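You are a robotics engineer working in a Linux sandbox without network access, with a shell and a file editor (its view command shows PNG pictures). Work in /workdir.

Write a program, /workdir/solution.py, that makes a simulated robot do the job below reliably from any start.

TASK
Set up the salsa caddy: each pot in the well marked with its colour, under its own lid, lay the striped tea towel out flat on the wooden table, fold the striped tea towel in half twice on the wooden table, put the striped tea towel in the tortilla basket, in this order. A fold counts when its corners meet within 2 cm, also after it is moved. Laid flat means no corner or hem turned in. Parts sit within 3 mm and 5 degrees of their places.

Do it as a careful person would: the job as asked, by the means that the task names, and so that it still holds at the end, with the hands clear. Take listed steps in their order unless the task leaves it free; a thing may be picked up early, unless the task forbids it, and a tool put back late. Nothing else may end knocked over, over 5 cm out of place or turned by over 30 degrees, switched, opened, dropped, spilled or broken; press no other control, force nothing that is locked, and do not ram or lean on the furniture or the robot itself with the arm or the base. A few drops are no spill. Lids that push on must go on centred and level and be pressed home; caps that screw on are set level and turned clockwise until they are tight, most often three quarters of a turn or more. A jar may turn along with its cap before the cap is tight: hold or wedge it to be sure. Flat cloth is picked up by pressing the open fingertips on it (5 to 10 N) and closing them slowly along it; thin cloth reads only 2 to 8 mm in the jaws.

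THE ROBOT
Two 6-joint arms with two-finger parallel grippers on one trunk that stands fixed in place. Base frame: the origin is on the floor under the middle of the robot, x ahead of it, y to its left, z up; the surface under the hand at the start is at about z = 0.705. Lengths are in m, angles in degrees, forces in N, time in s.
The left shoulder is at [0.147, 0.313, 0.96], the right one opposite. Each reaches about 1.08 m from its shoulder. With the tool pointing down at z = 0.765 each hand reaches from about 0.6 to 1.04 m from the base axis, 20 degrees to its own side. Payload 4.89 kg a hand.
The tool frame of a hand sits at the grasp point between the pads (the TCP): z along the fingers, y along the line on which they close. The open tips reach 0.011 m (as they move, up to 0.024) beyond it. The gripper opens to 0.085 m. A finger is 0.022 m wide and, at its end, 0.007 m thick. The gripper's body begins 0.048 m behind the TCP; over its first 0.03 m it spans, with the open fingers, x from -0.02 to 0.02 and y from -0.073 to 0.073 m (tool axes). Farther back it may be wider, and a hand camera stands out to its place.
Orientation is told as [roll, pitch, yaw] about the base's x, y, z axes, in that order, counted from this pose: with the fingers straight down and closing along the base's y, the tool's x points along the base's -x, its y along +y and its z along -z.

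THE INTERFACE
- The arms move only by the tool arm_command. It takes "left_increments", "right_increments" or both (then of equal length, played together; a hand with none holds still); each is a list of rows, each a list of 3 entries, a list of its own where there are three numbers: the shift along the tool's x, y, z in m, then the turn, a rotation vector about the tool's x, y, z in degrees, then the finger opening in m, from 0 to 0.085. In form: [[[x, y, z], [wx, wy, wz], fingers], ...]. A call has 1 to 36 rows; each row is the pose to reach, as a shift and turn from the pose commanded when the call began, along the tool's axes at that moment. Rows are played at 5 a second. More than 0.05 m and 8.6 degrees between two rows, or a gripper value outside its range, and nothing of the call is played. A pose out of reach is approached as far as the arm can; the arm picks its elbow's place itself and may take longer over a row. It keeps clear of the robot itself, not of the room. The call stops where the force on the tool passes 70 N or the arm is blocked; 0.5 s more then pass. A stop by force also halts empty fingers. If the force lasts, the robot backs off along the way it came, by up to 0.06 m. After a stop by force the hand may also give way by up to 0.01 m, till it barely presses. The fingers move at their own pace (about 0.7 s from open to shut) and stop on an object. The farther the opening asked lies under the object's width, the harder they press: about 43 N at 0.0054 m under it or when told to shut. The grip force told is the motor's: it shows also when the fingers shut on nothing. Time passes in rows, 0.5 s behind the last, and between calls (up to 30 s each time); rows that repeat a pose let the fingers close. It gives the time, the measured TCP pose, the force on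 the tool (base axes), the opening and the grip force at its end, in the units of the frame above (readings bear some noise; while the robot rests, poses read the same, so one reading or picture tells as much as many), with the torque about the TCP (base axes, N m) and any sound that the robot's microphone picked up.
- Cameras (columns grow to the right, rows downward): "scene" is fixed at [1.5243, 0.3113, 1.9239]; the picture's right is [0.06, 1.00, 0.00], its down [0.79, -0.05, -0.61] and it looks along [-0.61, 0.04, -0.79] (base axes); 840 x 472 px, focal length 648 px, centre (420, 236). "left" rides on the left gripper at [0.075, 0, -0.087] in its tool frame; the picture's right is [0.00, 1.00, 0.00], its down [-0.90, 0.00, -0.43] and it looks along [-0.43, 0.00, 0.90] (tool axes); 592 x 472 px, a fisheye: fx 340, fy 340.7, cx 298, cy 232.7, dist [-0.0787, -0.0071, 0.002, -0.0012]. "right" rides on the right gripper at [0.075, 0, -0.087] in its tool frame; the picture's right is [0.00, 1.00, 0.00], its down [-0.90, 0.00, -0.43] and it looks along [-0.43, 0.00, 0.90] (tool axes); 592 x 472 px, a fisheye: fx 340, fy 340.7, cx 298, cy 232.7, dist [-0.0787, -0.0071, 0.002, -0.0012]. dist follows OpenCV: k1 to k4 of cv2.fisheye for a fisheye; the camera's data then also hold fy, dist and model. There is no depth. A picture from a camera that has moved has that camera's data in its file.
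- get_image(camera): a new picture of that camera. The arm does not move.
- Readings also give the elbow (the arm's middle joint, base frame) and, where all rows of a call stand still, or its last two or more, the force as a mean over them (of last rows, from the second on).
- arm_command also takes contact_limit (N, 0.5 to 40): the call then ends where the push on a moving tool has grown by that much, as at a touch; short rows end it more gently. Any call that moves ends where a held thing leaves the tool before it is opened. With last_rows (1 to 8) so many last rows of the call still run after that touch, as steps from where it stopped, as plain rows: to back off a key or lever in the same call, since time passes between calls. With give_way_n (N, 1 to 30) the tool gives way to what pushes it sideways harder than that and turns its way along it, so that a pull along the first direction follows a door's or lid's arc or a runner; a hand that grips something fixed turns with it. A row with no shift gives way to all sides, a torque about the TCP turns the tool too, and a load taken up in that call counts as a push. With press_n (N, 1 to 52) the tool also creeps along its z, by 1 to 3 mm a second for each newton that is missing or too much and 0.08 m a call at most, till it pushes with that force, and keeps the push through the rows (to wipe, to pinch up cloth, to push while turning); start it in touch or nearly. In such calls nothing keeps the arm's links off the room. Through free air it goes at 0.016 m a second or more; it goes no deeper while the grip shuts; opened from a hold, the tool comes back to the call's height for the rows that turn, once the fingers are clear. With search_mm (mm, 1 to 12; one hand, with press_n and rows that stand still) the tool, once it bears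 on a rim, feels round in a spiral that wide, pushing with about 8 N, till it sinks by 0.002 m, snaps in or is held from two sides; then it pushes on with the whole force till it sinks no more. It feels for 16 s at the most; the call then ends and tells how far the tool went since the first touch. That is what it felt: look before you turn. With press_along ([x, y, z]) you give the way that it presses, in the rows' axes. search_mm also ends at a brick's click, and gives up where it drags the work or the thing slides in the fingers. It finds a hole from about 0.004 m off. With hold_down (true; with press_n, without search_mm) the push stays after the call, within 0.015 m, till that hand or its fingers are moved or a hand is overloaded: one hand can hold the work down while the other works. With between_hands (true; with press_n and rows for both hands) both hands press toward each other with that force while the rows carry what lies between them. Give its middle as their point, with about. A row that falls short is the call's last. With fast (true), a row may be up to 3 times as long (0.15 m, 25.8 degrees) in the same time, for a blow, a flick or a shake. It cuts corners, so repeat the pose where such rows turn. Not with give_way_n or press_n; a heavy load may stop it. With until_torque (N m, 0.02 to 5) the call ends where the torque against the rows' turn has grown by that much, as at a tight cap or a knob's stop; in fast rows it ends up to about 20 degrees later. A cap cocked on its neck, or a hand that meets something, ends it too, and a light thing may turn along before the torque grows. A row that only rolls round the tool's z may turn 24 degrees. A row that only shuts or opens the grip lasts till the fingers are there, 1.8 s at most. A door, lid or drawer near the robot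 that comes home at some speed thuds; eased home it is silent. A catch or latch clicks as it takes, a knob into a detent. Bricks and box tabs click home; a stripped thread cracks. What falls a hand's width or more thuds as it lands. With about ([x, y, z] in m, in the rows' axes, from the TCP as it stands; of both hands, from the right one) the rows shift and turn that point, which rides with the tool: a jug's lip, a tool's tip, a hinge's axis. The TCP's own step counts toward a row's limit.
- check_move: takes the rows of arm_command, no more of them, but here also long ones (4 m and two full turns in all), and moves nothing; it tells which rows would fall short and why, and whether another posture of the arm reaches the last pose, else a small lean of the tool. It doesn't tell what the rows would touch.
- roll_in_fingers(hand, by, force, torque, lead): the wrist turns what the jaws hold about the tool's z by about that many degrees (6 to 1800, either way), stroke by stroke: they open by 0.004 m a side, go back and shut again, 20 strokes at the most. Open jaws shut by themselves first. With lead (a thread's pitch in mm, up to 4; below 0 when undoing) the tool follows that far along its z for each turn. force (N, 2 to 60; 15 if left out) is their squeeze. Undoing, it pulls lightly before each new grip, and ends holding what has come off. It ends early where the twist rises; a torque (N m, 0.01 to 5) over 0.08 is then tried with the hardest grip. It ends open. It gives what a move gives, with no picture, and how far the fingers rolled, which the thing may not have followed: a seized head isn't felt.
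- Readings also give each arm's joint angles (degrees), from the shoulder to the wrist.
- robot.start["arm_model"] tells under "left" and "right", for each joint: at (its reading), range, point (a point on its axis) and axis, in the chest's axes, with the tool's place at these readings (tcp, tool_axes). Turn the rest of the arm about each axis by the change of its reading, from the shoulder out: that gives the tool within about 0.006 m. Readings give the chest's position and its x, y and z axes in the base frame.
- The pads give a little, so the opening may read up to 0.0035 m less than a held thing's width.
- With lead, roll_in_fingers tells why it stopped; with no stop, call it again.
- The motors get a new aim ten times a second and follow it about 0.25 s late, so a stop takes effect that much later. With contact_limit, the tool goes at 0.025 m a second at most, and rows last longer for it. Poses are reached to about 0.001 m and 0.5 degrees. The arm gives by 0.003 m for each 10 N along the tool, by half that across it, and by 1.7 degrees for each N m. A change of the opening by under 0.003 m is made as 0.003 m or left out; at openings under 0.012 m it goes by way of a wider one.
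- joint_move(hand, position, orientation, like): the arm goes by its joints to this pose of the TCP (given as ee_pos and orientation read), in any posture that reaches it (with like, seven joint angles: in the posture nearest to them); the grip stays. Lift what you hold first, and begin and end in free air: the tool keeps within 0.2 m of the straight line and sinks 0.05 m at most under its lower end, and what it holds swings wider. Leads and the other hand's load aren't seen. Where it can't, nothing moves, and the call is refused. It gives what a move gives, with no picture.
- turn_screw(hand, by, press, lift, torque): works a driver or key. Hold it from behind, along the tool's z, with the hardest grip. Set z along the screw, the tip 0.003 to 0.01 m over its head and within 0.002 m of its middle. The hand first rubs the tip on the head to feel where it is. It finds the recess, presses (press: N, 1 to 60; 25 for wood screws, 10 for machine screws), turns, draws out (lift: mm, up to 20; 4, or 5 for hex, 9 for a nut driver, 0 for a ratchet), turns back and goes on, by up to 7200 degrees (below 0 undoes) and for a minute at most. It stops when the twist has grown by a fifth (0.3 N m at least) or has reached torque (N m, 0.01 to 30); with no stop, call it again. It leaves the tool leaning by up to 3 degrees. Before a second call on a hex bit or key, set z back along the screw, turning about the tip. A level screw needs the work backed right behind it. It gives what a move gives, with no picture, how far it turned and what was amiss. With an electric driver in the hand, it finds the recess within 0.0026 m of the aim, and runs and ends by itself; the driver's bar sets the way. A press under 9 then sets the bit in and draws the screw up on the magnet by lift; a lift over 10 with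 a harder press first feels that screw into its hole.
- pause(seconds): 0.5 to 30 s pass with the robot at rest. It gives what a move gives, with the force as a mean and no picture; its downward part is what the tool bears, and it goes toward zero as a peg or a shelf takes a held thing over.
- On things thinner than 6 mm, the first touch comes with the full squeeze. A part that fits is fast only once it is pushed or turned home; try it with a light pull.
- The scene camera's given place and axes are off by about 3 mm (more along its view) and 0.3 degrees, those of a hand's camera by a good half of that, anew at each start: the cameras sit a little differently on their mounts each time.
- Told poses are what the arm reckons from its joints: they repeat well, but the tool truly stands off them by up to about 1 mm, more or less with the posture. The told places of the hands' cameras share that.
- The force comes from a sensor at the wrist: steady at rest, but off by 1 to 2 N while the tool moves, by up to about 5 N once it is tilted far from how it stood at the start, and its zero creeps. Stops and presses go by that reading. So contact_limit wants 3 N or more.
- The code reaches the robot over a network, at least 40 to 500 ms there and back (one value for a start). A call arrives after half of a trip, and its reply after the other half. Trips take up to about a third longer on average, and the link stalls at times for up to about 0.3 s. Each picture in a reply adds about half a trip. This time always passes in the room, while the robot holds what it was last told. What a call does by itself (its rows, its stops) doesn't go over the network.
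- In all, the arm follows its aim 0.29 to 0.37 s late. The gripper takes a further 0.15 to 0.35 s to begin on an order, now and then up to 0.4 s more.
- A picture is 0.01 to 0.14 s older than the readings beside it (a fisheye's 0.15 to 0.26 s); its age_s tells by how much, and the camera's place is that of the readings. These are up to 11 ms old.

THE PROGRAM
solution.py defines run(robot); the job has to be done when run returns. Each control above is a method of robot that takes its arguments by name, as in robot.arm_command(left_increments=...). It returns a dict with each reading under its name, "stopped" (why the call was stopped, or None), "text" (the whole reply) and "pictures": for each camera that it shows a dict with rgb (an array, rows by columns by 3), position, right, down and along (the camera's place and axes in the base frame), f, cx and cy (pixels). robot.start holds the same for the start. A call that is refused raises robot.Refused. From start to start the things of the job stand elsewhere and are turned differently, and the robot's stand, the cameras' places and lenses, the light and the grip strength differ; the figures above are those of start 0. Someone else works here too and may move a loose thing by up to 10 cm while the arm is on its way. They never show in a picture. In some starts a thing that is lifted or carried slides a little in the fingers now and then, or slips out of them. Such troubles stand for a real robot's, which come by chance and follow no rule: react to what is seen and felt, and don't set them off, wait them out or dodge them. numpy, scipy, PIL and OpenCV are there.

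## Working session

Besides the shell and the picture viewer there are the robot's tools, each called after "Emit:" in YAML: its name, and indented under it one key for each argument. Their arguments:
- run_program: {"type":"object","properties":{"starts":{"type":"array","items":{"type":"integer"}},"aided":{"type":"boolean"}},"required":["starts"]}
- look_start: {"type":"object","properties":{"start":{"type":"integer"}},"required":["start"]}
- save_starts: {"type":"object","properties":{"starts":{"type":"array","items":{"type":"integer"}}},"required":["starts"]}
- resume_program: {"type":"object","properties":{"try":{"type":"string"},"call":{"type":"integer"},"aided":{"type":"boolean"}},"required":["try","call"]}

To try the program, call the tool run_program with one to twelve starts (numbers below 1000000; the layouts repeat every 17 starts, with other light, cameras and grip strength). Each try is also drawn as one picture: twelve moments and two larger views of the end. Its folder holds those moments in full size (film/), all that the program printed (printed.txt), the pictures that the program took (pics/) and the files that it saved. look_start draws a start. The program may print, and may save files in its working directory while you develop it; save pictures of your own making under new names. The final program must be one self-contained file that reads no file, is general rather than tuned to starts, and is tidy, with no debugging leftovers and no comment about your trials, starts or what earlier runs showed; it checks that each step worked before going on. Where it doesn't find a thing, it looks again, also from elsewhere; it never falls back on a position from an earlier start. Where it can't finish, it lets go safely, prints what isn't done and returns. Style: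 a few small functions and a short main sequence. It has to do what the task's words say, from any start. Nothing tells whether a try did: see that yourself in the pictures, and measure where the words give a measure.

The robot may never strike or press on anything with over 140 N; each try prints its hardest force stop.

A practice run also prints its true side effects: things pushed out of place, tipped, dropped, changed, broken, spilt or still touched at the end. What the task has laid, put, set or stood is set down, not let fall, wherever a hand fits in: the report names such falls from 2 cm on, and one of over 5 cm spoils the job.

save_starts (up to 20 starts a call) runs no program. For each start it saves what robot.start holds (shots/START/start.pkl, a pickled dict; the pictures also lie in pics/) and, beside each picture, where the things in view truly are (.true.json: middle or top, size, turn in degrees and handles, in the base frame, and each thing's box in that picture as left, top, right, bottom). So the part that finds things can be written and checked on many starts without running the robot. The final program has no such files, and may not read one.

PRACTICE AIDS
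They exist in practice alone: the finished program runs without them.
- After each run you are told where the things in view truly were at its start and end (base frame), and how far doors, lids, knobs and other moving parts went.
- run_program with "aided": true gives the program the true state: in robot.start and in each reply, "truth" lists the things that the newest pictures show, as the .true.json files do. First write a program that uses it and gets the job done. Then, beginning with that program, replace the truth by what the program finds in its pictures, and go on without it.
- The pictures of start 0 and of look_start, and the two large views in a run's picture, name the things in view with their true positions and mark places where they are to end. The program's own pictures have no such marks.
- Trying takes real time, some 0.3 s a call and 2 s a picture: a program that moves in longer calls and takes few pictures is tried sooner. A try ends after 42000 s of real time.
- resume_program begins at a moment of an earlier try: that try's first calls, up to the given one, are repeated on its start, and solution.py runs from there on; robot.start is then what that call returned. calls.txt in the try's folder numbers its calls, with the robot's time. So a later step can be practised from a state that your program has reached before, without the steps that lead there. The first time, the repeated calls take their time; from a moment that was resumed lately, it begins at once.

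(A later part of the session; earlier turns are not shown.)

```bash
cd /workdir && cat src/10_geom.py src/20_arms.py; ls dev; cat dev/obl.py dev/cfg.py dev/gaps.py dev/full.py dev/log.py
```

```text
"""Set up the salsa caddy, then spread, fold and stow the striped tea towel."""
from collections import Counter, namedtuple
from copy import copy
from itertools import permutations, product

import cv2
import numpy as np
from scipy import ndimage
from scipy.optimize import least_squares
from scipy.spatial.transform import Rotation

SIDE = {'left': 1, 'right': -1}
UP = np.array([0.0, 0.0, 1.0])
WOOD = np.array([1.32, 1.0, 0.745])


class GiveUp(Exception):
    """A step cannot be finished."""


# ---------------------------------------------------------------- geometry

def unit(v):
    return np.asarray(v, float) / (np.linalg.norm(v) + 1e-12)


def heading(v):
    return float(np.degrees(np.arctan2(v[1], v[0])))


def ray(angle):
    return np.array([np.cos(np.radians(angle)), np.sin(np.radians(angle))])


def wrap(angle, period=360.0, middle=0.0):
    return (angle - middle + period / 2) % period - period / 2 + middle


def at(xy, z):
    return np.array([xy[0], xy[1], z], float)


def turn(rotation_vector):
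    return Rotation.from_rotvec(rotation_vector, degrees=True).as_matrix()


def chain(second, first):
    """One turn after another, all as rotation vectors."""
    return Rotation.from_matrix(turn(second) @ turn(first)).as_rotvec(degrees=True)


def lean_between(a, b):
    """The shortest turn from one direction to another, as a rotation vector."""
    return unit(np.cross(a, b)) * np.degrees(np.arctan2(np.linalg.norm(np.cross(a, b)), np.dot(a, b)))


def tool(yaw=0.0, roll=0.0, pitch=0.0):
    """Tool axes for an orientation as the robot tells it."""
    return Rotation.from_euler('xyz', [roll, pitch, yaw], degrees=True).as_matrix() @ np.diag([-1.0, 1.0, -1.0])


def project(picture, points):
    """Pixels (column, row) of points of the base frame."""
    axes = np.array([picture['right'], picture['down'], picture['along']], float)
    local = (np.asarray(points, float) - picture['position']) @ axes.T
    across = np.hypot(local[..., 0], local[..., 1]) + 1e-9
    angle = np.minimum(np.arctan2(across, local[..., 2]), 1.35)
    if picture.get('model') == 'fisheye':
        radius = angle * np.polyval([*picture['dist'][::-1], 1.0], angle ** 2)
    else:
        radius = np.tan(angle)
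    return np.stack([picture['cx'] + picture['f'] * radius * local[..., 0] / across,
                     picture['cy'] + picture.get('fy', picture['f']) * radius * local[..., 1] / across], -1)


def onto_level(picture, points, z):
    """Where the lines of sight through some points meet the level z."""
    eye = np.array(picture['position'], float)
    return eye[:2] + (points[..., :2] - eye[:2]) * ((z - eye[2]) / (points[..., 2:] - eye[2]))


def unhidden(picture, pixels):
    """Which pixels show the room rather than the camera's rim or the open fingers."""
    u, v = pixels[..., 0], pixels[..., 1]
    rows, columns = picture['rgb'].shape[:2]
    inside = (u > 1) & (v > 1) & (u < columns - 2) & (v < rows - 2)
    if picture.get('model') != 'fisheye':
        return inside
    u, v = np.abs(u - picture['cx']), v - picture['cy']
    return inside & (np.hypot(u, v) < 292) & ((v < 34) | ((u < 88) & (v < 170)) | (v < 34 + 0.9 * (u - 160)) & (v < 95))


def colour_gains(picture):
    """The gains for red, green and blue that give the wood in a picture its usual hue."""
    r, g, b = picture['rgb'].reshape(-1, 3).T + 1.0
    wood = (r > np.maximum(110, 1.25 * b)) & (g < 250)
    if np.sum(wood & (r < 250)) < 2000:
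        return np.ones(3)
    return WOOD / [np.median((r / g)[wood & (r < 250)]), 1, np.median((b / g)[wood])]


def balanced(picture, gains):
    """The picture without its colour cast; overexposed red is restored from green and blue as it would be on wood."""
    r, g, b = np.moveaxis(picture['rgb'] * gains, -1, 0)
    restored = np.minimum(g + np.clip(1.25 * (g - b), 0, 0.32 * g), 255)
    return dict(picture, rgb=np.float32(np.dstack([np.maximum(r, restored * (picture['rgb'][..., 0] > 250)), g, b]).clip(0, 255)))


def sample(picture, points):
    """Colours that a picture shows at a sheet of points, and where it shows any."""
    pixels = project(picture, points).astype(np.float32)
    colours = cv2.remap(picture['rgb'], pixels[..., 0], pixels[..., 1], cv2.INTER_LINEAR)
    return colours.astype(np.float32) + 1, unhidden(picture, pixels)


class Grid:
    """A level raster: rows run along x, columns along y."""

    def __init__(self, x, y, cell):
        self.cell, self.origin = cell, np.array([x[0], y[0]])
        self.xy = np.stack(np.meshgrid(np.arange(*x, cell), np.arange(*y, cell), indexing='ij'), -1)

    @classmethod
    def around(cls, xy, half, cell):
        return cls((xy[0] - half, xy[0] + half), (xy[1] - half, xy[1] + half), cell)

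    def points(self, z):
        return np.dstack([self.xy, np.full(self.xy.shape[:2], z)])

    def read(self, image, xy):
        index = (np.asarray(xy) - self.origin) / self.cell
        return ndimage.map_coordinates(image.astype(np.float32), np.moveaxis(np.atleast_2d(index), -1, 0), order=1)

    def blur(self, image, sigma):
        return ndimage.gaussian_filter(image.astype(np.float32), sigma / self.cell)

    def depth(self, mask):
        """The distance to the mask's border, negative outside it."""
        inside, outside = (cv2.distanceTransform(np.pad(m, 1, constant_values=edge).astype(np.uint8), cv2.DIST_L2, 5)
                           for m, edge in ((mask, False), (~mask, True)))
        return (np.where(inside > 0, inside - 0.5, 0.5 - outside))[1:-1, 1:-1] * self.cell

    def border(self, mask):
        """Points along the mask's outer borders."""
        contours, _ = cv2.findContours(mask.astype(np.uint8), cv2.RETR_EXTERNAL, cv2.CHAIN_APPROX_NONE)
        return self.origin + np.vstack([c[:, 0, ::-1] for c in contours] + [np.zeros((0, 2))]) * self.cell

    def morph(self, mask, operation, diameter):
        size = int(round(diameter / self.cell)) | 1
        kernel = cv2.getStructuringElement(cv2.MORPH_ELLIPSE, (size, size))
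        padded = np.pad(mask.astype(np.uint8), size)
        return cv2.morphologyEx(padded, operation, kernel)[size:-size, size:-size] > 0


def parts(mask):
    labels, count = ndimage.label(mask)
    return [labels == k for k in range(1, count + 1)]


def biggest(mask, weight=None):
    """The connected part of a mask that has the most weight."""
    labels, count = ndimage.label(mask)
    if not count:
        return mask
    return labels == 1 + np.argmax(ndimage.sum(mask if weight is None else weight, labels, range(1, count + 1)))


# ---------------------------------------------------------------- the arms

OPEN = 0.085
To = namedtuple('To', 'position yaw opening lean', defaults=(None, None, None, None))
To.__doc__ = """A waypoint. What is None stays as it is; without a lean the hand leans just enough to reach."""


def lean_to_reach(hand, position):
    """The least outward lean (a rotation vector) that brings a position within the arm's reach."""
    outward = position[:2] - (0.06, 0.42 * SIDE[hand])
    radius = np.sqrt(max(outward @ outward - 0.134 ** 2, 0))
    for angle in range(0, 61):
        cos, sin = ray(angle)
        if np.hypot(radius - 0.242 * sin - 0.1 * cos, position[2] + 0.242 * cos - 0.1 * sin - 0.96) < 0.8:
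            break
    return angle * at(ray(heading(outward) - 90), 0)


class Arms:
    """Plays waypoints on one arm or both and keeps the latest readings."""

    def __init__(self, robot):
        self.robot, self.now = robot, dict(robot.start)
        self.aim = {hand: self.measured(hand, min(self.opening(hand), OPEN)) for hand in SIDE}
        self.gains = {hand: colour_gains(robot.start['pictures'][hand]) for hand in SIDE}

    def position(self, hand):
        return np.array(self.now[hand + '_ee_pos'], float)

    def force(self, hand):
        return np.array(self.now[hand + '_ft_force'], float)

    def moment(self, hand):
        return np.array(self.now[hand + '_moment'], float)

    def opening(self, hand):
        return self.now[hand + '_opening']

    def axes(self, hand):
        roll, pitch, yaw = self.now[hand + '_orientation']
        return tool(yaw, roll, pitch)

    def measured(self, hand, opening):
        """The pose that the arm must be aiming at, from where it stands and how hard it pushes."""
        axes = self.axes(hand)
        lean = lean_between(-UP, axes[:, 2])
        push = max(0.0, -self.force(hand) @ axes[:, 2])
        position = self.position(hand) + axes[:, 2] * 0.0003 * push * (push > 2.5)
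        return To(position, heading(turn(-lean) @ -axes[:, 0]), opening, lean)

    def rows(self, ways, step):
        """The same number of poses for each hand, so that the hands pass their waypoints together."""
        rows, last = {hand: [] for hand in ways}, {hand: self.aim[hand] for hand in ways}
        for index in range(max(map(len, ways.values()))):
            goals, count = {}, 1
            for hand, way in ways.items():
                goal, old = way[index] if index < len(way) else To(), last[hand]
                if goal.position is not None and goal.lean is None:
                    goal = goal._replace(lean=lean_to_reach(hand, np.asarray(goal.position)))
                goals[hand] = goal = To(*(o if g is None else np.asarray(g, float) for o, g in zip(old, goal)))
                angle = np.hypot(goal.yaw - old.yaw, np.linalg.norm(goal.lean - old.lean))
                count = max(count, int(np.ceil(max(np.linalg.norm(goal.position - old.position) / step, angle / 8))))
            for hand, goal in goals.items():
                rows[hand] += [To(*(o + (g - o) * k / count for o, g in zip(last[hand], goal)))
                               for k in range(1, count + 1)]
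            last = goals
        return rows

    def increments(self, hand, poses):
        start = self.aim[hand]
        back = (turn(start.lean) @ tool(start.yaw)).T
        return [[(back @ (pose.position - start.position)).tolist(),
                 Rotation.from_matrix(back @ turn(pose.lean) @ tool(pose.yaw)).as_rotvec(degrees=True).tolist(),
                 float(np.clip(pose.opening, 0, OPEN))] for pose in poses]

    def move(self, ways, step=0.045, **options):
        """Play {hand: waypoints}; tells why the move stopped early, if it did."""
        rows = self.rows(ways, step)
        for first in range(0, max(map(len, rows.values())), 36):
            part = {hand: poses[first:first + 36] for hand, poses in rows.items()}
            reply = self.robot.arm_command(**{hand + '_increments': self.increments(hand, poses)
                                              for hand, poses in part.items()}, **options)
            self.now.update(reply)
            stopped = reply['stopped']
            for hand, poses in part.items():
                found = self.measured(hand, poses[-1].opening)
                astray = np.linalg.norm(found.position - poses[-1].position)
                self.aim[hand] = found if astray > 0.0025 or reply['stopped'] or 'press_n' in options else poses[-1]
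                if astray > 0.02 and not options:
                    stopped = stopped or 'fell short'
            if stopped:
                return stopped
        return None

    def toward(self, hand, position):
        """The waypoint that shifts the hand without turning it."""
        return To(position, lean=self.aim[hand].lean)

    def above(self, hand, rise):
        return self.toward(hand, self.aim[hand].position + rise * UP)

    def picture(self, hand):
        return balanced(self.robot.get_image(camera=hand)['pictures'][hand], self.gains[hand])
base.py
cam.py
cfg.py
data7.py
e1.py
e10.py
e11.py
e13.py
e14.py
e2.py
e20.py
e21.py
e22.py
e23.py
e24.py
e25.py
e26.py
e27.py
e28.py
e29.py
e3.py
e30.py
e31.py
e32.py
e33.py
e34.py
e35.py
e36.py
e37.py
e38.py
e39.py
e4.py
e40.py
e41.py
e42.py
e43.py
e44.py
e45.py
e46.py
e47.py
e48.py
e49.py
e50.py
e51.py
e52.py
e53.py
e54.py
e55.py
e56.py
e57.py
e58.py
e59.py
e6.py
e60.py
e7.py
e9.py
flat.py
full.py
gaps.py
kin.py
log.py
logs.py
obl.py
old50b.py
old50c.py
old60.py
old60b.py
old60c.py
old60d.py
old60e.py
old_cloth.py
par.py
reach.py
x.py

def oblique(t, corner, views):
    arms = t.arms
    for k, (h, lam, d) in enumerate(views):
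        lean = lam * at(ray(h - 90), 0); axes = turn(lean) @ tool(h)
        tcp = at(corner, TABLE + .005) - d * axes @ unit([-.36, 0, .93]) - axes @ (.075, 0, -.087)
        arms.move({'right': [To(tcp + .1 * UP, h, OPEN, lean)] * (k == 0) + [To(tcp, h, OPEN, lean)], 'left': [t.aside('left')]})
        arms.picture('right')
    arms.move({'right': [arms.above('right', .12), t.aside('right')]})

LIMIT = 6000
TOWEL_ONLY = lambda s: True
AGAIN = OBLIQUE = True

def towel_truth(robot): return (robot.things('striped tea towel') or [None])[0]
def gaps(robot):
    t = towel_truth(robot)
    if not t: return None
    c = np.array(t['own_corners']); d = lambda i, j: round(1000 * np.linalg.norm(c[i] - c[j]))
    return [d(0, 1), d(2, 3), d(0, 3), d(1, 2), d(0, 2), d(1, 3)]
def report(robot):
    global print
    plain = print
    def print(*a):
        plain(*a)
        if a and a[0] == 'GRIP' and a[1] == 2 and 'AGAIN' in globals(): robot.get_image(camera='right')
        if a and a[0] == 'FOLDED':
            g = gaps(robot); plain('   GAPS', g)
            if g: builtins.print(f"{'#%d ' % robot.n * (a[1] == 1)}{max(g[:2]) if a[1] == 1 else max(g)}", end=', ' if a[1] < 3 else '; ')
        if a and str(a[0]).startswith(('Stopped', 'The job')): builtins.print(*a)

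# dev wrapper: logs every call, reports truth at the checks; TOWEL_ONLY starts skip the pots; AGAIN repeats the towel
_run = run
def run(robot):
    robot = Logged(robot); report(robot)
    if TOWEL_ONLY(START): Salsa.set_up = Salsa.survey
    checked, stow = Towel.fold_and_check, Towel.stow
    def fold_and_check(self, cloth, fold, after):
        cloth = checked(self, cloth, fold, after)
        if OBLIQUE and fold is FOLDS[1]: print('OBLIQUE'); oblique(self, corners_of(cloth.box())[0] + (.03, .01), ((90, 25, .2), (45, 25, .2)))
        return cloth
    def stowed(self):
        stow(self)
        if OBLIQUE: print('OBLIQUE 3'); oblique(self, self.basket.middle - (.05, .1), ((90, 12, .22),))
    Towel.fold_and_check, Towel.stow = fold_and_check, stowed
    if AGAIN:
        once = Towel.put_away
        def put_away(self):
            while True:
                once(self); print('ACCEPTED'); builtins.print('ok', end=' ')
                if time.time() - robot.t0 > LIMIT - 1800: return
                self.fetch(self.look_in_basket())
        Towel.put_away = put_away
    try: _run(robot)
    except TimeUp: builtins.print('TIME UP at', robot.n)


import builtins, os, time
START = int(os.getcwd().split('start')[-1].split('_')[0]) if 'start' in os.getcwd().split('/')[-1] else -1
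def print(*a):
    with open('log.txt', 'a') as f: builtins.print(*a, file=f)
def r3(v, n=3): return np.round(np.asarray(v, float), n).tolist()
LIMIT = 3600
class TimeUp(Exception): pass
class Logged:
    def __init__(s, r): s.r = r; s.start = r.start; s.Refused = r.Refused; s.truth = {}; s.n = 0; s.last = None; s.t0 = time.time(); s.keep(r.start)
    def keep(s, r):
        if 'truth' in r: s.truth = r['truth']
    def things(s, n): return [t for t in s.truth if t['name'] == n]
    def tell(s):
        for t in s.things('striped tea towel'):
            line = f"   TOWEL {t['own_corners']} open {t['lies_open']} top {t['top_z']}".replace(', ', ',')
            if line != s.last: print(line); s.last = line
    def __getattr__(s, name):
        def call(**k):
            if time.time() - s.t0 > LIMIT: raise TimeUp
            r = getattr(s.r, name)(**k); s.n += 1; s.keep(r)
            if name == 'get_image':
                print(f"#{s.n} PIC {k['camera']}")
                if 'truth' in r:
                    import json; json.dump(r['truth'], open(f'truth{s.n:03d}.json', 'w'))
            else:
                for h in SIDE:
                    if h + '_increments' in k or name != 'arm_command':
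                        o = {a: b for a, b in k.items() if 'incr' not in a}
                        print(f"#{s.n} t={r['t']:.0f}/{time.time()-s.t0:.0f} {h[0]} {r[h+'_ee_pos']} o={r[h+'_orientation']} F={r[h+'_ft_force']} w={r[h+'_opening']} g={r[h+'_grasp_force']} {o or ''} {(r['stopped'] or '')[:150]}".replace(', ', ','))
            s.text = r.get('text'); s.tell()
            return r
        return call
```

```bash
cd /workdir && diff dev/old60e.py src/60_towel.py; for f in dev/e57.py dev/e58.py dev/e59.py dev/e60.py x.sh t46.py t37.py seq.py build.py; do echo "=== $f"; cat $f; done
```

```text
8c8
< Fold.__doc__ = """The towel's size before; the far hand's opening and its lean away from the near one; where the hands set
---
> Fold.__doc__ = """The towel's size before; the far hand's opening and how each hand leans away from the other; where the hands set
10,11c10,12
< FOLDS = (Fold(np.array([WIDE, LONG]), opening=PINCH, lean=0, rest=(0.245, 0), tilt=0, leave=(0.035, 0.008)),
<          Fold(np.array([LONG / 2, WIDE]), opening=0.048, lean=12, rest=(0.19, -0.03), tilt=12, leave=(0.008, 0.048)))
---
> FOLDS = (Fold(np.array([WIDE, LONG]), opening=PINCH, lean={'right': 0, 'left': 0}, rest=(0.245, 0), tilt=0, leave=(0.035, 0.008)),
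>          Fold(np.array([LONG / 2, WIDE]), opening=0.048, lean={'right': 0, 'left': 12}, rest=(0.19, -0.03), tilt=12, leave=(0.008, 0.048)))
> BACK, INSET = 0.047, 0.0005
18c19
<                       chain([0, tilt, 0], max(side, 0) * fold.lean * at(ray(angle + 90), 0)))
---
>                       chain([0, tilt, 0], side * fold.lean[hand] * at(ray(angle + 90), 0)))
304c305
<                     'left': To(spine, yaw, FOLDS[1].opening, FOLDS[1].lean * at(ray(yaw + 90), 0))})
---
>                     'left': To(spine, yaw, FOLDS[1].opening, FOLDS[1].lean['left'] * at(ray(yaw + 90), 0))})
310,313c311
<         if arms.opening('right') > 0.004:
<             self.holding = {'right'}
<             return hem + 0.02 * way, spine
<         arms.move({'right': [arms.above('right', 0.008), To(at(hem + 0.047 * way, TOUCH + 0.012))]}, step=0.005)
---
>         arms.move({'right': [arms.above('right', 0.008), To(at(hem + (BACK + 0.002) * way, TOUCH + 0.012))]}, step=0.005)
316c314
<         arms.move({'right': [To(at(hem + 0.049 * way, TOUCH + rise)) for rise in (0.012, 0.005)]}, step=0.005)
---
>         arms.move({'right': [To(at(hem + BACK * way, TOUCH + rise)) for rise in (0.012, 0.005)]}, step=0.005)
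320c318
<         return hem + 0.0015 * way, spine
---
>         return hem + INSET * way, spine
388c386
<         way = ((-0.16, 0.085, 0), (-0.07, 0.09, 0), (0.005, 0.05, -10), (0.04, 0.03, -17), (0.06, 0.014, -17))
---
>         way = ((-0.16, 0.085, 0), (-0.07, 0.1, 0), (0.015, 0.085, -12), (0.045, 0.05, -17), (0.062, 0.014, -17))
=== dev/e57.py
def run(robot):
    robot = Logged(robot); robot.start.setdefault('pictures', {}); [robot.start['pictures'].setdefault(h, None) for h in SIDE]; arms = Arms(robot)
    rest, half, F = np.array([.5502, .185]), .1043, FOLDS[1]
    def E(dx, rise, o=None, tilt=12): return at_both_ends(F, half, (rest + (dx, 0), rise, 90, tilt), opening=o)
    for a, b, rise, o in P['trials']:
        arms.move(E(a, .035, o)); arms.move(E(a, rise, o), step=.005, contact_limit=6)
        arms.move(E(b, rise, 0), step=abs(a - b) / 3.9); say(robot, arms, f"{(a, b, rise, o)} F{arms.force('right')[2]},{arms.force('left')[2]}")
        if min(arms.opening(h) for h in SIDE) < .0004: continue
        arms.move({h: E(b, .06)[h] + E(.0, .025)[h] + E(0, .008)[h] for h in SIDE}, step=.02)
        arms.move({h: [To(opening=.02)] for h in SIDE}); arms.move(E(.008, .048), step=.012)
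        say(robot, arms, f"   released top {robot.things('striped tea towel')[0]['top_z']}")
=== dev/e58.py
def run(robot):
    robot, arms, t = begin(robot); report(robot)
    t.crest = np.array([.5502, .185]), .1043
    t.stow(); say(robot, arms, 'stowed')
    oblique(t, t.basket.middle - (.05, .1), ((90, 12, .22),))
    t.slide_basket(t.home - (.034, -.005)); say(robot, arms, f"home {robot.things('tortilla basket')[0]['top']}")
=== dev/e59.py
def run(robot):
    robot, arms, t = begin(robot); report(robot); globals().update(P)
    pinch = t.pinch
    def shown(spots, *a, **k):
        t.hover(spots); robot.get_image(camera='right'); say(robot, arms, 'before')
        r = pinch(spots, *a, **k); robot.get_image(camera='right'); say(robot, arms, f'pinched {r3(own(robot)[:, 1] - arms.position("right")[1])}'); return r
    t.pinch = shown
    carry = t.carry
    def told(w, step=.035):
        carry(w, step)
        if t.holding: say(robot, arms, 'carried')
    t.carry = told
    cloth = t.fold_and_check(t.look_closely(), FOLDS[1], PACKET); say(robot, arms, f'crest {t.crest}')
    oblique(t, corners_of(cloth.box())[0] + (.03, .01), ((90, 12, .2),))
=== dev/e60.py
def run(robot):
    robot = Logged(robot); robot.start.setdefault('pictures', {}); [robot.start['pictures'].setdefault(h, None) for h in SIDE]; arms = Arms(robot)
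    t = Towel.__new__(Towel); t.arms, t.holding, t.edge, t.y = arms, set(), .3858, .169
    arms.aim['right'] = arms.aim['right']._replace(opening=0)
    hem, spine, way = np.array([.4273, .170 + P.get('dy', 0)]), np.array([.6348, .1725]), ray(0)
    M = lambda *w, **k: arms.move({'right': list(w)}, **k)
    M(arms.above('right', .008), To(at(hem + P['back'] * way, TOUCH + .012)), To(at(hem + P['back'] * way, TOUCH + P.get('low', .004))), step=.005); say(robot, arms, 'shifted')
    if P.get('press'):
        M(To(), To(), press_n=P['press']); M(*[To(opening=o) for o in P['open']], press_n=P['press']); M(arms.above('right', .035))
    else:
        M(To(opening=.02)); M(arms.above('right', .035))
    pinch = t.pinch
    def shown(spots, *a, **k):
        t.hover(spots); robot.get_image(camera='right'); say(robot, arms, 'before')
        r = pinch(spots, *a, **k); robot.get_image(camera='right'); say(robot, arms, f'pinched {r3(own(robot)[:, 1] - arms.position("right")[1])}'); return r
    t.pinch = shown
    carry = t.carry
    def told(w, step=.035):
        carry(w, step)
        if t.holding:
            say(robot, arms, 'carried')
            if not P.get('land'): robot.get_image(camera='right'); raise TimeUp
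    t.carry = told
    try: t.fold((hem + P.get('inset', .0005) * way, spine), FOLDS[1]); say(robot, arms, f'crest {t.crest}')
    except TimeUp: pass
=== x.sh
#!/bin/bash
# x.sh eNN "dict args"
echo "P = dict($2)" > dev/par.py; python3 build.py dev/log.py dev/x.py dev/gaps.py dev/obl.py dev/par.py dev/$1.py
=== t46.py
import sys,glob; sys.path.insert(0,'dev')
from logs import *
import cv2
run=sys.argv[1]; which=int(sys.argv[2]); ims=[]
for d in sorted(glob.glob(f'runs/{run}_start*')):
    s=d.split('start')[1]; E=events(run,s)
    for i,(l,p,n) in enumerate(E):
        if l==('OBLIQUE' if which<2 else 'OBLIQUE 3'):
            ps=[(p,n) for l,p,n in E[i:] if p][:2]; p,n=ps[which%2]
            im=cv2.imread(p)[60:400,60:540].copy(); cv2.putText(im,f'{s}#{n}',(2,14),0,.5,(0,0,255)); ims.append(im)
ims+=[0*ims[0]]*(-len(ims)%3); cv2.imwrite('viz/a.png',np.vstack([np.hstack(ims[i:i+3]) for i in range(0,len(ims),3)]))
=== t37.py
import sys,glob,re,json,numpy as np
run=sys.argv[1]
def vec(c,order): return ' '.join(str(np.round(1000*(c[k]-c[order[0]])[:2]).astype(int).tolist()).replace(' ','') for k in order[1:])
for d in sorted(glob.glob(f'runs/{run}_start*')):
    last=None; n=0; out=''; order=None; L=open(d+'/log.txt').read().split('\n')
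    for i,l in enumerate(L):
        if 'TOWEL' in l: last=np.array(json.loads(re.search(r'(\[\[.*\]\])',l)[1])); top=l.split()[-1]
        if l.startswith('#'): n=int(re.match(r'#(\d+)',l)[1])
        if l.startswith('FOLDED 1'):
            c=last; pairs=[]
            for a,b in ((0,1),(2,3)):
                t,b=(a,b) if c[a,2]>c[b,2] else (b,a); pairs.append((c[b,1],t,b))
            pairs.sort(); (_,tr,br),(_,tl,bl)=pairs
            print(out); out=f"{d[-2:]}#{n} F1 {vec(c,[br,tr])}{vec(c,[bl,tl])}"
        if l.startswith('TOP'): out+=' top'+l.split()[1][3:]
        if l.startswith('GRIP 2'): out+=' g'+','.join(w[3:] for w in l.split()[2:])
        if l.startswith('FOLDED 2') or l.startswith('FOLDED 3'):
            order=[tr,br,bl,tl] if last[tr,2]<last[tl,2] else [tl,bl,br,tr]
            out+=f" F{l[7]}#{n} {vec(last,order)} h{top[3:]} "+l[9:].replace(' ','').replace('0.','.')
        if "'contact_limit': 6" in l and ' l ' in l:
            w=[re.search(r'w=(\S+)',x)[1] for x in L[i+1:i+6] if x.startswith('#') and 'w=' in x][:2]; out+=' stow'+','.join(x[3:] for x in w)
    print(out,end='')
=== seq.py
import sys,re
run=sys.argv[1]
for s in sys.argv[2:]:
    out=[]; op=None; n=0
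    for l in open(f'runs/{run}_start{s}/log.txt'):
        m=re.match(r'#(\d+)',l); n=int(m[1]) if m else n
        if 'TOWEL' in l: op=l.split('open ')[1].split()[0]
        if l.startswith('LOOK'): out.append(f"| #{n} {op} u{float(l.split()[2][:-1]):.1f}")
        elif l.startswith('DO'): out.append(''.join(l.split()[1:]))
        elif 'SPAN' in l: out.append(l.split()[1][1:4])
        elif l.startswith('FOLDED'): out.append('F'+l.split()[1][5:8])
        elif 'GAPS' in l: out.append(l.strip()[5:].replace(' ',''))
        elif l.startswith(('LOST',)): out.append(l.strip())
    print(s,' '.join(out))
=== build.py
import sys,glob
files=[f for f in sorted(glob.glob('src/*.py'))]+sys.argv[1:]
open('solution.py','w').write(''.join(open(f).read() for f in files))
compile(open('solution.py').read(),'solution.py','exec')
```

```bash
cd /workdir && cat src/30_ware.py src/40_salsa.py; ls; ls runs 2>/dev/null | tail -40
```

```text
# ---------------------------------------------------------------- seeing the caddy, pots and lids

TABLE = 0.705
COLOURS = ('red', 'yellow', 'green')
CADDY_TOP, WELL_SPACING, LABEL_TO_WELL = TABLE + 0.024, 0.07, 0.0425
SEAT = {'pot': TABLE + 0.036, 'lid': TABLE + 0.068}                # height of the middle when in place
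OUTER = {'pot': ((-0.024, 0.0265), (0.024, 0.027)),                 # rings: (height above the middle, radius)
         'seated pot': ((-0.012, 0.0267), (0.024, 0.027)),
         'lid': ((-0.0145, 0.0228), (-0.0078, 0.027), (-0.0068, 0.027), (0.0145, 0.0075)),
         'seated lid': ((-0.044, 0.0267), (-0.0068, 0.027), (0.0145, 0.0075))}
INNER = {'pot': ((0.024, 0.0235),), 'seated pot': ((0.024, 0.0235),), 'well': ((0.0, 0.0272),)}
AROUND = ray(np.arange(0, 360, 6)).T
Ware = namedtuple('Ware', 'kind colour middle axis')
Caddy = namedtuple('Caddy', 'wells across')


def tint(rgb, colour):
    """How strongly pixels show a colour; about 0 for wood and white, 0.3 and more for the glazes."""
    r, g, b = np.moveaxis(ndimage.gaussian_filter(rgb, (0.7, 0.7, 0)), -1, 0)
    strength = {'red': r - g - 1.5 * np.abs(g - b), 'green': 1.3 * np.minimum(g - r, g - b),
                'yellow': g - b - np.maximum(0.8 * (r - g), 3 * (g - r))}[colour]
    return np.clip(strength / (np.maximum(r, g) + 12), 0, 0.4)


def label_score(strength):
    """Where a raster of 2 mm cells shows a label: coloured at both ends, plain for some way before it."""
    patch = cv2.blur(strength, (5, 7))
    before = np.maximum(np.roll(cv2.blur(strength, (25, 5)), 7, 0), 1.5 * np.roll(cv2.blur(strength, (25, 15)), 20, 0))
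    ends = patch - np.maximum(before, 0.7 * np.roll(patch, -7, 0))
    return (np.roll(ends, 10, 1) + np.roll(ends, -10, 1)) / 2 - np.abs(np.roll(ends, 10, 1) - np.roll(ends, -10, 1)) / 4


def find_caddy(picture, near, half):
    """The middle of each colour's well and the direction from its label to it, from the row of labels."""
    grid, best = Grid.around((0, 0), half, 0.002), (0.135, None)
    for angle in range(-36, 37, 4):
        xy = near + grid.xy @ np.array([ray(angle), ray(angle + 90)])
        rgb, seen = sample(picture, np.dstack([xy, np.full(xy.shape[:2], CADDY_TOP)]))
        bars = [label_score(tint(rgb, colour) * seen) * np.roll(seen, 10, 0) for colour in COLOURS]
        for places in permutations((-1, 0, 1)):
            score = np.cbrt(np.prod([np.roll(bar, -35 * place, 1).clip(0) for bar, place in zip(bars, places)], 0))
            if score.max() > best[0]:
                middle = xy[np.unravel_index(score.argmax(), score.shape)] + LABEL_TO_WELL * ray(angle)
                wells = middle + WELL_SPACING * np.outer(places, ray(angle + 90))
                best = score.max(), Caddy(dict(zip(COLOURS, wells)), ray(angle))
    return best[1]


def contour(picture, ware, rings):
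    """For each direction, the farthest point that some of a thing's rings cover on the table's level."""
    circle = np.c_[AROUND, np.zeros(len(AROUND))] @ turn(lean_between(UP, ware.axis)).T
    points = onto_level(picture, np.vstack([ware.middle + height * ware.axis + radius * circle for height, radius in rings]), TABLE)
    return points[np.argmax(points @ AROUND.T, 0)]


def find_edges(picture, points, reach, colour=None):
    """Along each direction from a contour, where a colour (or else the dark) ends, and whether it does."""
    step = 0.5 * np.linalg.norm(at(points.mean(0), TABLE) - picture['position']) / picture['f']
    offsets = step * np.arange(-int(reach / step) - 6, int(reach / step) + 7)
    xy = points[:, None] + offsets[:, None] * AROUND[:, None]
    rgb = sample(picture, np.dstack([xy, np.full(xy.shape[:2], TABLE)]))[0]
    if colour:
        strength = tint(rgb, colour)
        strength = np.clip((strength - np.median(strength[:, -1]) - 0.02) / 0.1, 0, 1)
        score = np.linalg.norm(rgb[:, 3:-7] - rgb[:, 7:-3], axis=-1) * (strength[:, :-10] - strength[:, 10:])
    else:
        score = 100 * np.log(rgb[:, 7:-3].sum(-1) / rgb[:, 3:-7].sum(-1))
    return xy[np.arange(len(xy)), 5 + score.argmax(1)], score.max(1) > 8


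def fit(ware, picture, shift=(0.01, 0.01, 0.005), tilt=20.0, reaches=(0.014, 0.009, 0.005, 0.0025)):
    """The pose that suits a picture best, and the share of its contours that the picture confirms."""
    basis = turn(lean_between(UP, ware.axis))
    shapes = [(rings, colour) for rings, colour in ((OUTER.get(ware.kind), ware.colour), (INNER.get(ware.kind), None)) if rings]

    def posed(x):
        return ware._replace(middle=ware.middle + x[:3] * shift, axis=basis @ turn([x[3] * tilt, x[4] * tilt, 0]) @ UP)

    def misses(x):
        return np.concatenate([np.sum((xy - contour(picture, posed(x), rings)) * AROUND, 1)[found]
                               for (rings, _), (xy, found) in zip(shapes, edges)])

    x = np.zeros(5)
    for reach in reaches:
        edges = [find_edges(picture, contour(picture, posed(x), rings), reach, colour) for rings, colour in shapes]
        x = least_squares(lambda y: np.r_[np.arctan(misses(y - 1) * 3 / reach), y - 1], x + 1, max_nfev=15, xtol=1e-3).x - 1
    return posed(x), np.sum(np.abs(misses(x)) < 0.0012) / len(AROUND) / len(shapes)


def hollow(brightness):
    dark, bright = np.percentile(brightness, (5, 85))
    return dark < 0.65 * bright


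def fit_resting(ware, picture):
    """Like fit, but a thing counts as upright unless a tilt suits the picture clearly better."""
    upright, tilted = fit(ware, picture, tilt=0), fit(ware, picture)
    return tilted if tilted[1] > upright[1] + 0.04 else upright


def find_ware(picture, near, half, kind, colour, caddy):
    """The pot or lid of a colour about a place, or None."""
    grid, z = Grid.around(near, half, 0.002), TABLE + {'pot': 0.031, 'lid': 0.022}[kind]
    rgb, seen = sample(picture, grid.points(z))
    strength = tint(rgb, colour) * seen
    label = grid.xy - onto_level(picture, at(caddy.wells[colour] - LABEL_TO_WELL * caddy.across, CADDY_TOP), z)
    strength[(np.abs(label @ caddy.across) < 0.012) & (np.linalg.norm(label, axis=-1) < 0.03)] = 0
    score = grid.blur(strength, 0.013) - grid.blur(np.minimum(strength, 0.2), 0.05)
    found = [(None, 0.5)]
    for _ in range(3):
        if score.max() < 0.1:
            break
        distance = np.linalg.norm(grid.xy - grid.xy[np.unravel_index(score.argmax(), score.shape)], axis=-1)
        body = biggest((distance < 0.055) & (strength > 0.6 * np.percentile(strength[distance < 0.02], 70)), distance < 0.02)
        if hollow(rgb.max(-1)[body]) == (kind == 'pot'):
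            middle = at(grid.xy[body].mean(0), z)
            raised = at(onto_level(picture, middle, SEAT[kind]), SEAT[kind])
            on_caddy = min(np.linalg.norm(raised[:2] - well) for well in caddy.wells.values()) < 0.025
            found.append(fit_resting(Ware(kind, colour, raised if on_caddy else middle, UP), picture))
        score[(distance < 0.04) | body] = 0
    return max(found, key=lambda pair: pair[1])[0]


def shown_in_place(picture, caddy, kind, colour):
    """Whether a picture shows the open pot, or the pot under its lid, in the well of its colour."""
    seat = at(caddy.wells[colour], SEAT[kind])
    ware, share = fit(Ware('seated ' + kind, colour, seat, UP), picture, (0.004, 0.004, 0.004), 0, (0.009, 0.005, 0.003))
    top = at(ware.middle, SEAT['lid'] - 0.008) + np.arange(0.01, 0.026, 0.001)[:, None, None] * np.c_[AROUND, 0 * AROUND[:, 0]]
    print('   shown', kind, colour, r3(ware.middle - seat), r3(share, 2), hollow(sample(picture, top)[0].max(-1)))
    return (share > 0.42 and np.linalg.norm(ware.middle[:2] - seat[:2]) < 0.006
            and hollow(sample(picture, top)[0].max(-1)) == (kind == 'pot'))


# ---------------------------------------------------------------- setting up the caddy

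Grip = namedtuple('Grip', 'height before shut width carry foot')
GRIPS = {'pot': Grip(height=0.021, before=OPEN, shut=0.048, width=0.0535, carry=TABLE + 0.125, foot=0.012),
         'lid': Grip(height=0.026, before=0.05, shut=0.008, width=0.016, carry=TABLE + 0.135, foot=0.0065)}
SPOTS = ((0, 0), (0.12, 0), (0, -0.2), (0, 0.2), (-0.12, 0), (0.25, -0.15), (0.25, 0.15))


class Salsa:
    """The left hand puts the pots into their wells and the lids onto their pots."""

    def __init__(self, arms):
        self.arms, self.caddy, self.seated, self.origin = arms, None, set(), None

    def move(self, *way, **options):
        return self.arms.move({'left': way}, **options)

    def look(self, xy, z=TABLE + 0.345):
        self.move(To(at(xy + (0.095, 0), z), 0))
        return self.arms.picture('left')

    def survey(self):
        """Find the caddy afresh; gives the picture."""
        near = np.mean(list(self.caddy.wells.values()), 0) if self.caddy else np.array([0.48, 0.58])
        for spot in SPOTS:
            picture = self.look(near + spot)
            self.caddy = find_caddy(picture, near + spot, 0.26)
            if self.caddy:
                middle = np.mean(list(self.caddy.wells.values()), 0)
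                return picture if np.linalg.norm(middle - near - spot) < 0.04 else self.survey()
        raise GiveUp('the salsa caddy is not to be seen')

    def search(self, picture, kind, colour, attempt):
        """Find a loose pot or lid, and the yaw that keeps the fingers farthest from the other things."""
        near = np.mean(list(self.caddy.wells.values()), 0)
        for spot in np.roll(SPOTS, -(attempt // 2), 0):
            picture = self.look(near + spot) if any(spot) else picture
            ware = find_ware(picture, near + spot + (0.1, 0), 0.3, kind, colour, self.caddy)
            if ware:
                others = [find_ware(picture, ware.middle, 0.14, 'pot', other, self.caddy) for other in COLOURS
                          if (kind, colour) != ('pot', other)]
                return ware, free_yaw(ware, [other.middle[:2] for other in others if other])
        raise GiveUp(f'the {colour} {kind} is not to be seen')

    def look_closely(self, ware, yaw):
        """The thing as it stands now; where it glares, it is looked at from another side."""
        for side in (yaw, yaw - np.copysign(90, yaw)):
            self.move(To(at(ware.middle, ware.middle[2] + 0.125), side, OPEN))
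            found = find_ware(self.arms.picture('left'), ware.middle, 0.07, ware.kind, ware.colour, self.caddy)
            if found:
                return found
        return None

    def pick(self, ware, yaw):
        """Look closely, take the thing along its axis and lift it; tells whether it is held."""
        grip = GRIPS[ware.kind]
        ware = self.look_closely(ware, yaw)
        if not ware:
            return False
        self.origin = grasp = ware.middle + grip.height * ware.axis
        self.move(To(grasp + 0.045 * ware.axis, yaw, grip.before, lean_between(UP, ware.axis)))
        if not self.move(self.arms.toward('left', grasp), step=0.005, contact_limit=6):
            self.move(To(opening=grip.shut))
        if abs(self.arms.opening('left') - grip.width) > 0.004 or self.arms.aim['left'].opening > grip.width:
            self.withdraw(grip.before)
            return False
        return not self.move(self.arms.above('left', 0.02), To(at(grasp, grip.carry)), step=0.03)

    def withdraw(self, opening):
        self.move(To(opening=opening))
        self.move(self.arms.above('left', 0.07), To(opening=OPEN))

    def aim(self, kind, colour):
        """See the held thing and its place in one picture; gives the waypoint that would seat it."""
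        arms, grip = self.arms, GRIPS[kind]
        yaw = heading(self.caddy.across) + np.copysign(90, arms.aim['left'].yaw)
        well = self.caddy.wells[colour]
        if self.move(To(at(well + 0.075 * ray(yaw), grip.carry), yaw), step=0.03):
            return None
        picture, tcp = arms.picture('left'), arms.position('left')
        held, _ = fit(Ware(kind, colour, tcp - grip.height * UP, UP), picture, (0.004, 0.004, 0.005), 8, (0.02, 0.012, 0.007, 0.004))
        place = Ware('well', None, at(well, CADDY_TOP), UP) if kind == 'pot' else Ware('seated pot', colour, at(well, SEAT['pot']), UP)
        seen, share = fit(place, picture, (0.005, 0.005, 0.005), 0, (0.012, 0.008, 0.005, 0.003))
        print('   aim', r3(held.middle - tcp, 4), r3(held.axis), r3(seen.middle - place.middle, 4), r3(share, 2))
        if share < 0.65:
            return None
        lean = lean_between(held.axis, UP) * (held.axis[2] < np.cos(np.radians(2)))
        return To(at(well, SEAT[kind]) + seen.middle - place.middle - turn(lean) @ (held.middle - tcp), yaw, None, lean)

    def insert(self, goal, kind):
        """Lower the held thing and press it home; where it lands on the rim, step away from the point that bears."""
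        arms, foot, seat = self.arms, GRIPS[kind].foot, goal.position
        self.move(goal._replace(position=at(seat, arms.position('left')[2])), goal._replace(position=seat + (foot + 0.005) * UP), step=0.025)
        for _ in range(8):
            self.move(arms.toward('left', seat - 0.005 * UP), step=0.002, contact_limit=4)
            touch, force, moment = arms.position('left'), arms.force('left'), arms.moment('left')
            self.move(arms.above('left', -0.003), To())
            push, torque = arms.force('left') - force, arms.moment('left') - moment
            print('   insert', r3(touch - goal.position, 4), r3(push, 1), r3(torque))
            if not self.holds(kind):
                return False
            if touch[2] - seat[2] < foot / 2 - 0.0002 and push[2] > 2:
                return True
            if push[2] > 2:
                seat = at(touch - 0.0008 * unit(np.cross(UP, torque) - 0.045 * push * (1, 1, 0)), seat[2])
                self.move(arms.above('left', 0.006), arms.toward('left', at(seat, touch[2] + 0.002)), step=0.006)
        self.move(To(at(seat, GRIPS[kind].carry)))
        return False

    def holds(self, kind):
        return abs(self.arms.opening('left') - GRIPS[kind].width) < 0.004

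    def place(self, kind, colour):
        """Seat the held thing, or else set it back where it stood."""
        for attempt in range(4):
            if attempt:
                self.survey()
            goal = self.aim(kind, colour)
            if goal and self.holds(kind) and self.insert(goal, kind):
                self.seated.add((kind, colour))
                break
            if not self.holds(kind):
                break
        else:
            self.move(To(at(self.origin, GRIPS[kind].carry)))
            self.move(To(self.origin - 0.012 * UP), step=0.005, contact_limit=4)
        self.withdraw(GRIPS[kind].width + 0.016)

    def set_up(self):
        attempts = Counter()
        while True:
            picture = self.survey()
            for colour in COLOURS:
                kind = 'lid' if ('lid', colour) in self.seated else 'pot'
                if (kind, colour) in self.seated and not shown_in_place(picture, self.caddy, kind, colour):
                    self.seated.discard((kind, colour))
            missing = [thing for thing in product(SEAT, COLOURS) if thing not in self.seated]
            print('MISSING', missing)
            if not missing:
                return
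            kind, colour = missing[0]
            if attempts[kind, colour] == 7:
                raise GiveUp(f'the {colour} {kind} does not go into its place')
            if self.pick(*self.search(picture, kind, colour, attempts[kind, colour])):
                self.place(kind, colour)
            attempts[kind, colour] += 1


def free_yaw(ware, obstacles):
    """The yaw at which the open fingers keep clear of obstacles and close along the thing's tilt, if any."""
    def merit(yaw):
        fingers = ware.middle[:2] + np.outer((0.048, -0.048), ray(yaw + 90))
        room = min([0.06] + [np.linalg.norm(fingers - xy, axis=1).min() for xy in obstacles])
        return room + 0.03 * abs(ware.axis[:2] @ ray(yaw + 90)) - 0.00001 * abs(yaw)
    return max(range(-90, 91, 15), key=merit)
build.py
dev
m.py
mock.py
montage.py
pics
runs
seq.py
shots
solution.py
src
start0
t1.py
t10.py
t11.py
t12.py
t13.py
t14.py
t15.py
t16.py
t17.py
t18.py
t19.py
t2.py
t20.py
t21.py
t22.py
t23.py
t24.py
t25.py
t26.py
t27.py
t28.py
t29.py
t3.py
t30.py
t31.py
t32.py
t33.py
t34.py
t35.py
t36.py
t37.py
t38.py
t39.py
t4.py
t40.py
t41.py
t42.py
t43.py
t44.py
t45.py
t46.py
t47.py
t48.py
t49.py
t5.py
t6.py
t7.py
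t8.py
t9.py
tr.py
v.py
viz
x.sh
z.py
zr.py
zs.py
zz.py
067_start39
068_start39
069_start39
070_start39
071_start39
072_start39
073_start39
074_start39
075_start74
075_start75
075_start76
075_start77
075_start78
075_start79
075_start80
075_start81
075_start82
075_start83
075_start84
075_start85
076_start39
077_start39
078_start39
079_start39
080_start86
080_start87
080_start88
080_start89
080_start90
080_start91
080_start92
080_start93
080_start94
080_start95
080_start96
080_start97
081_start96
082_start96
083_start96
084_start96
```

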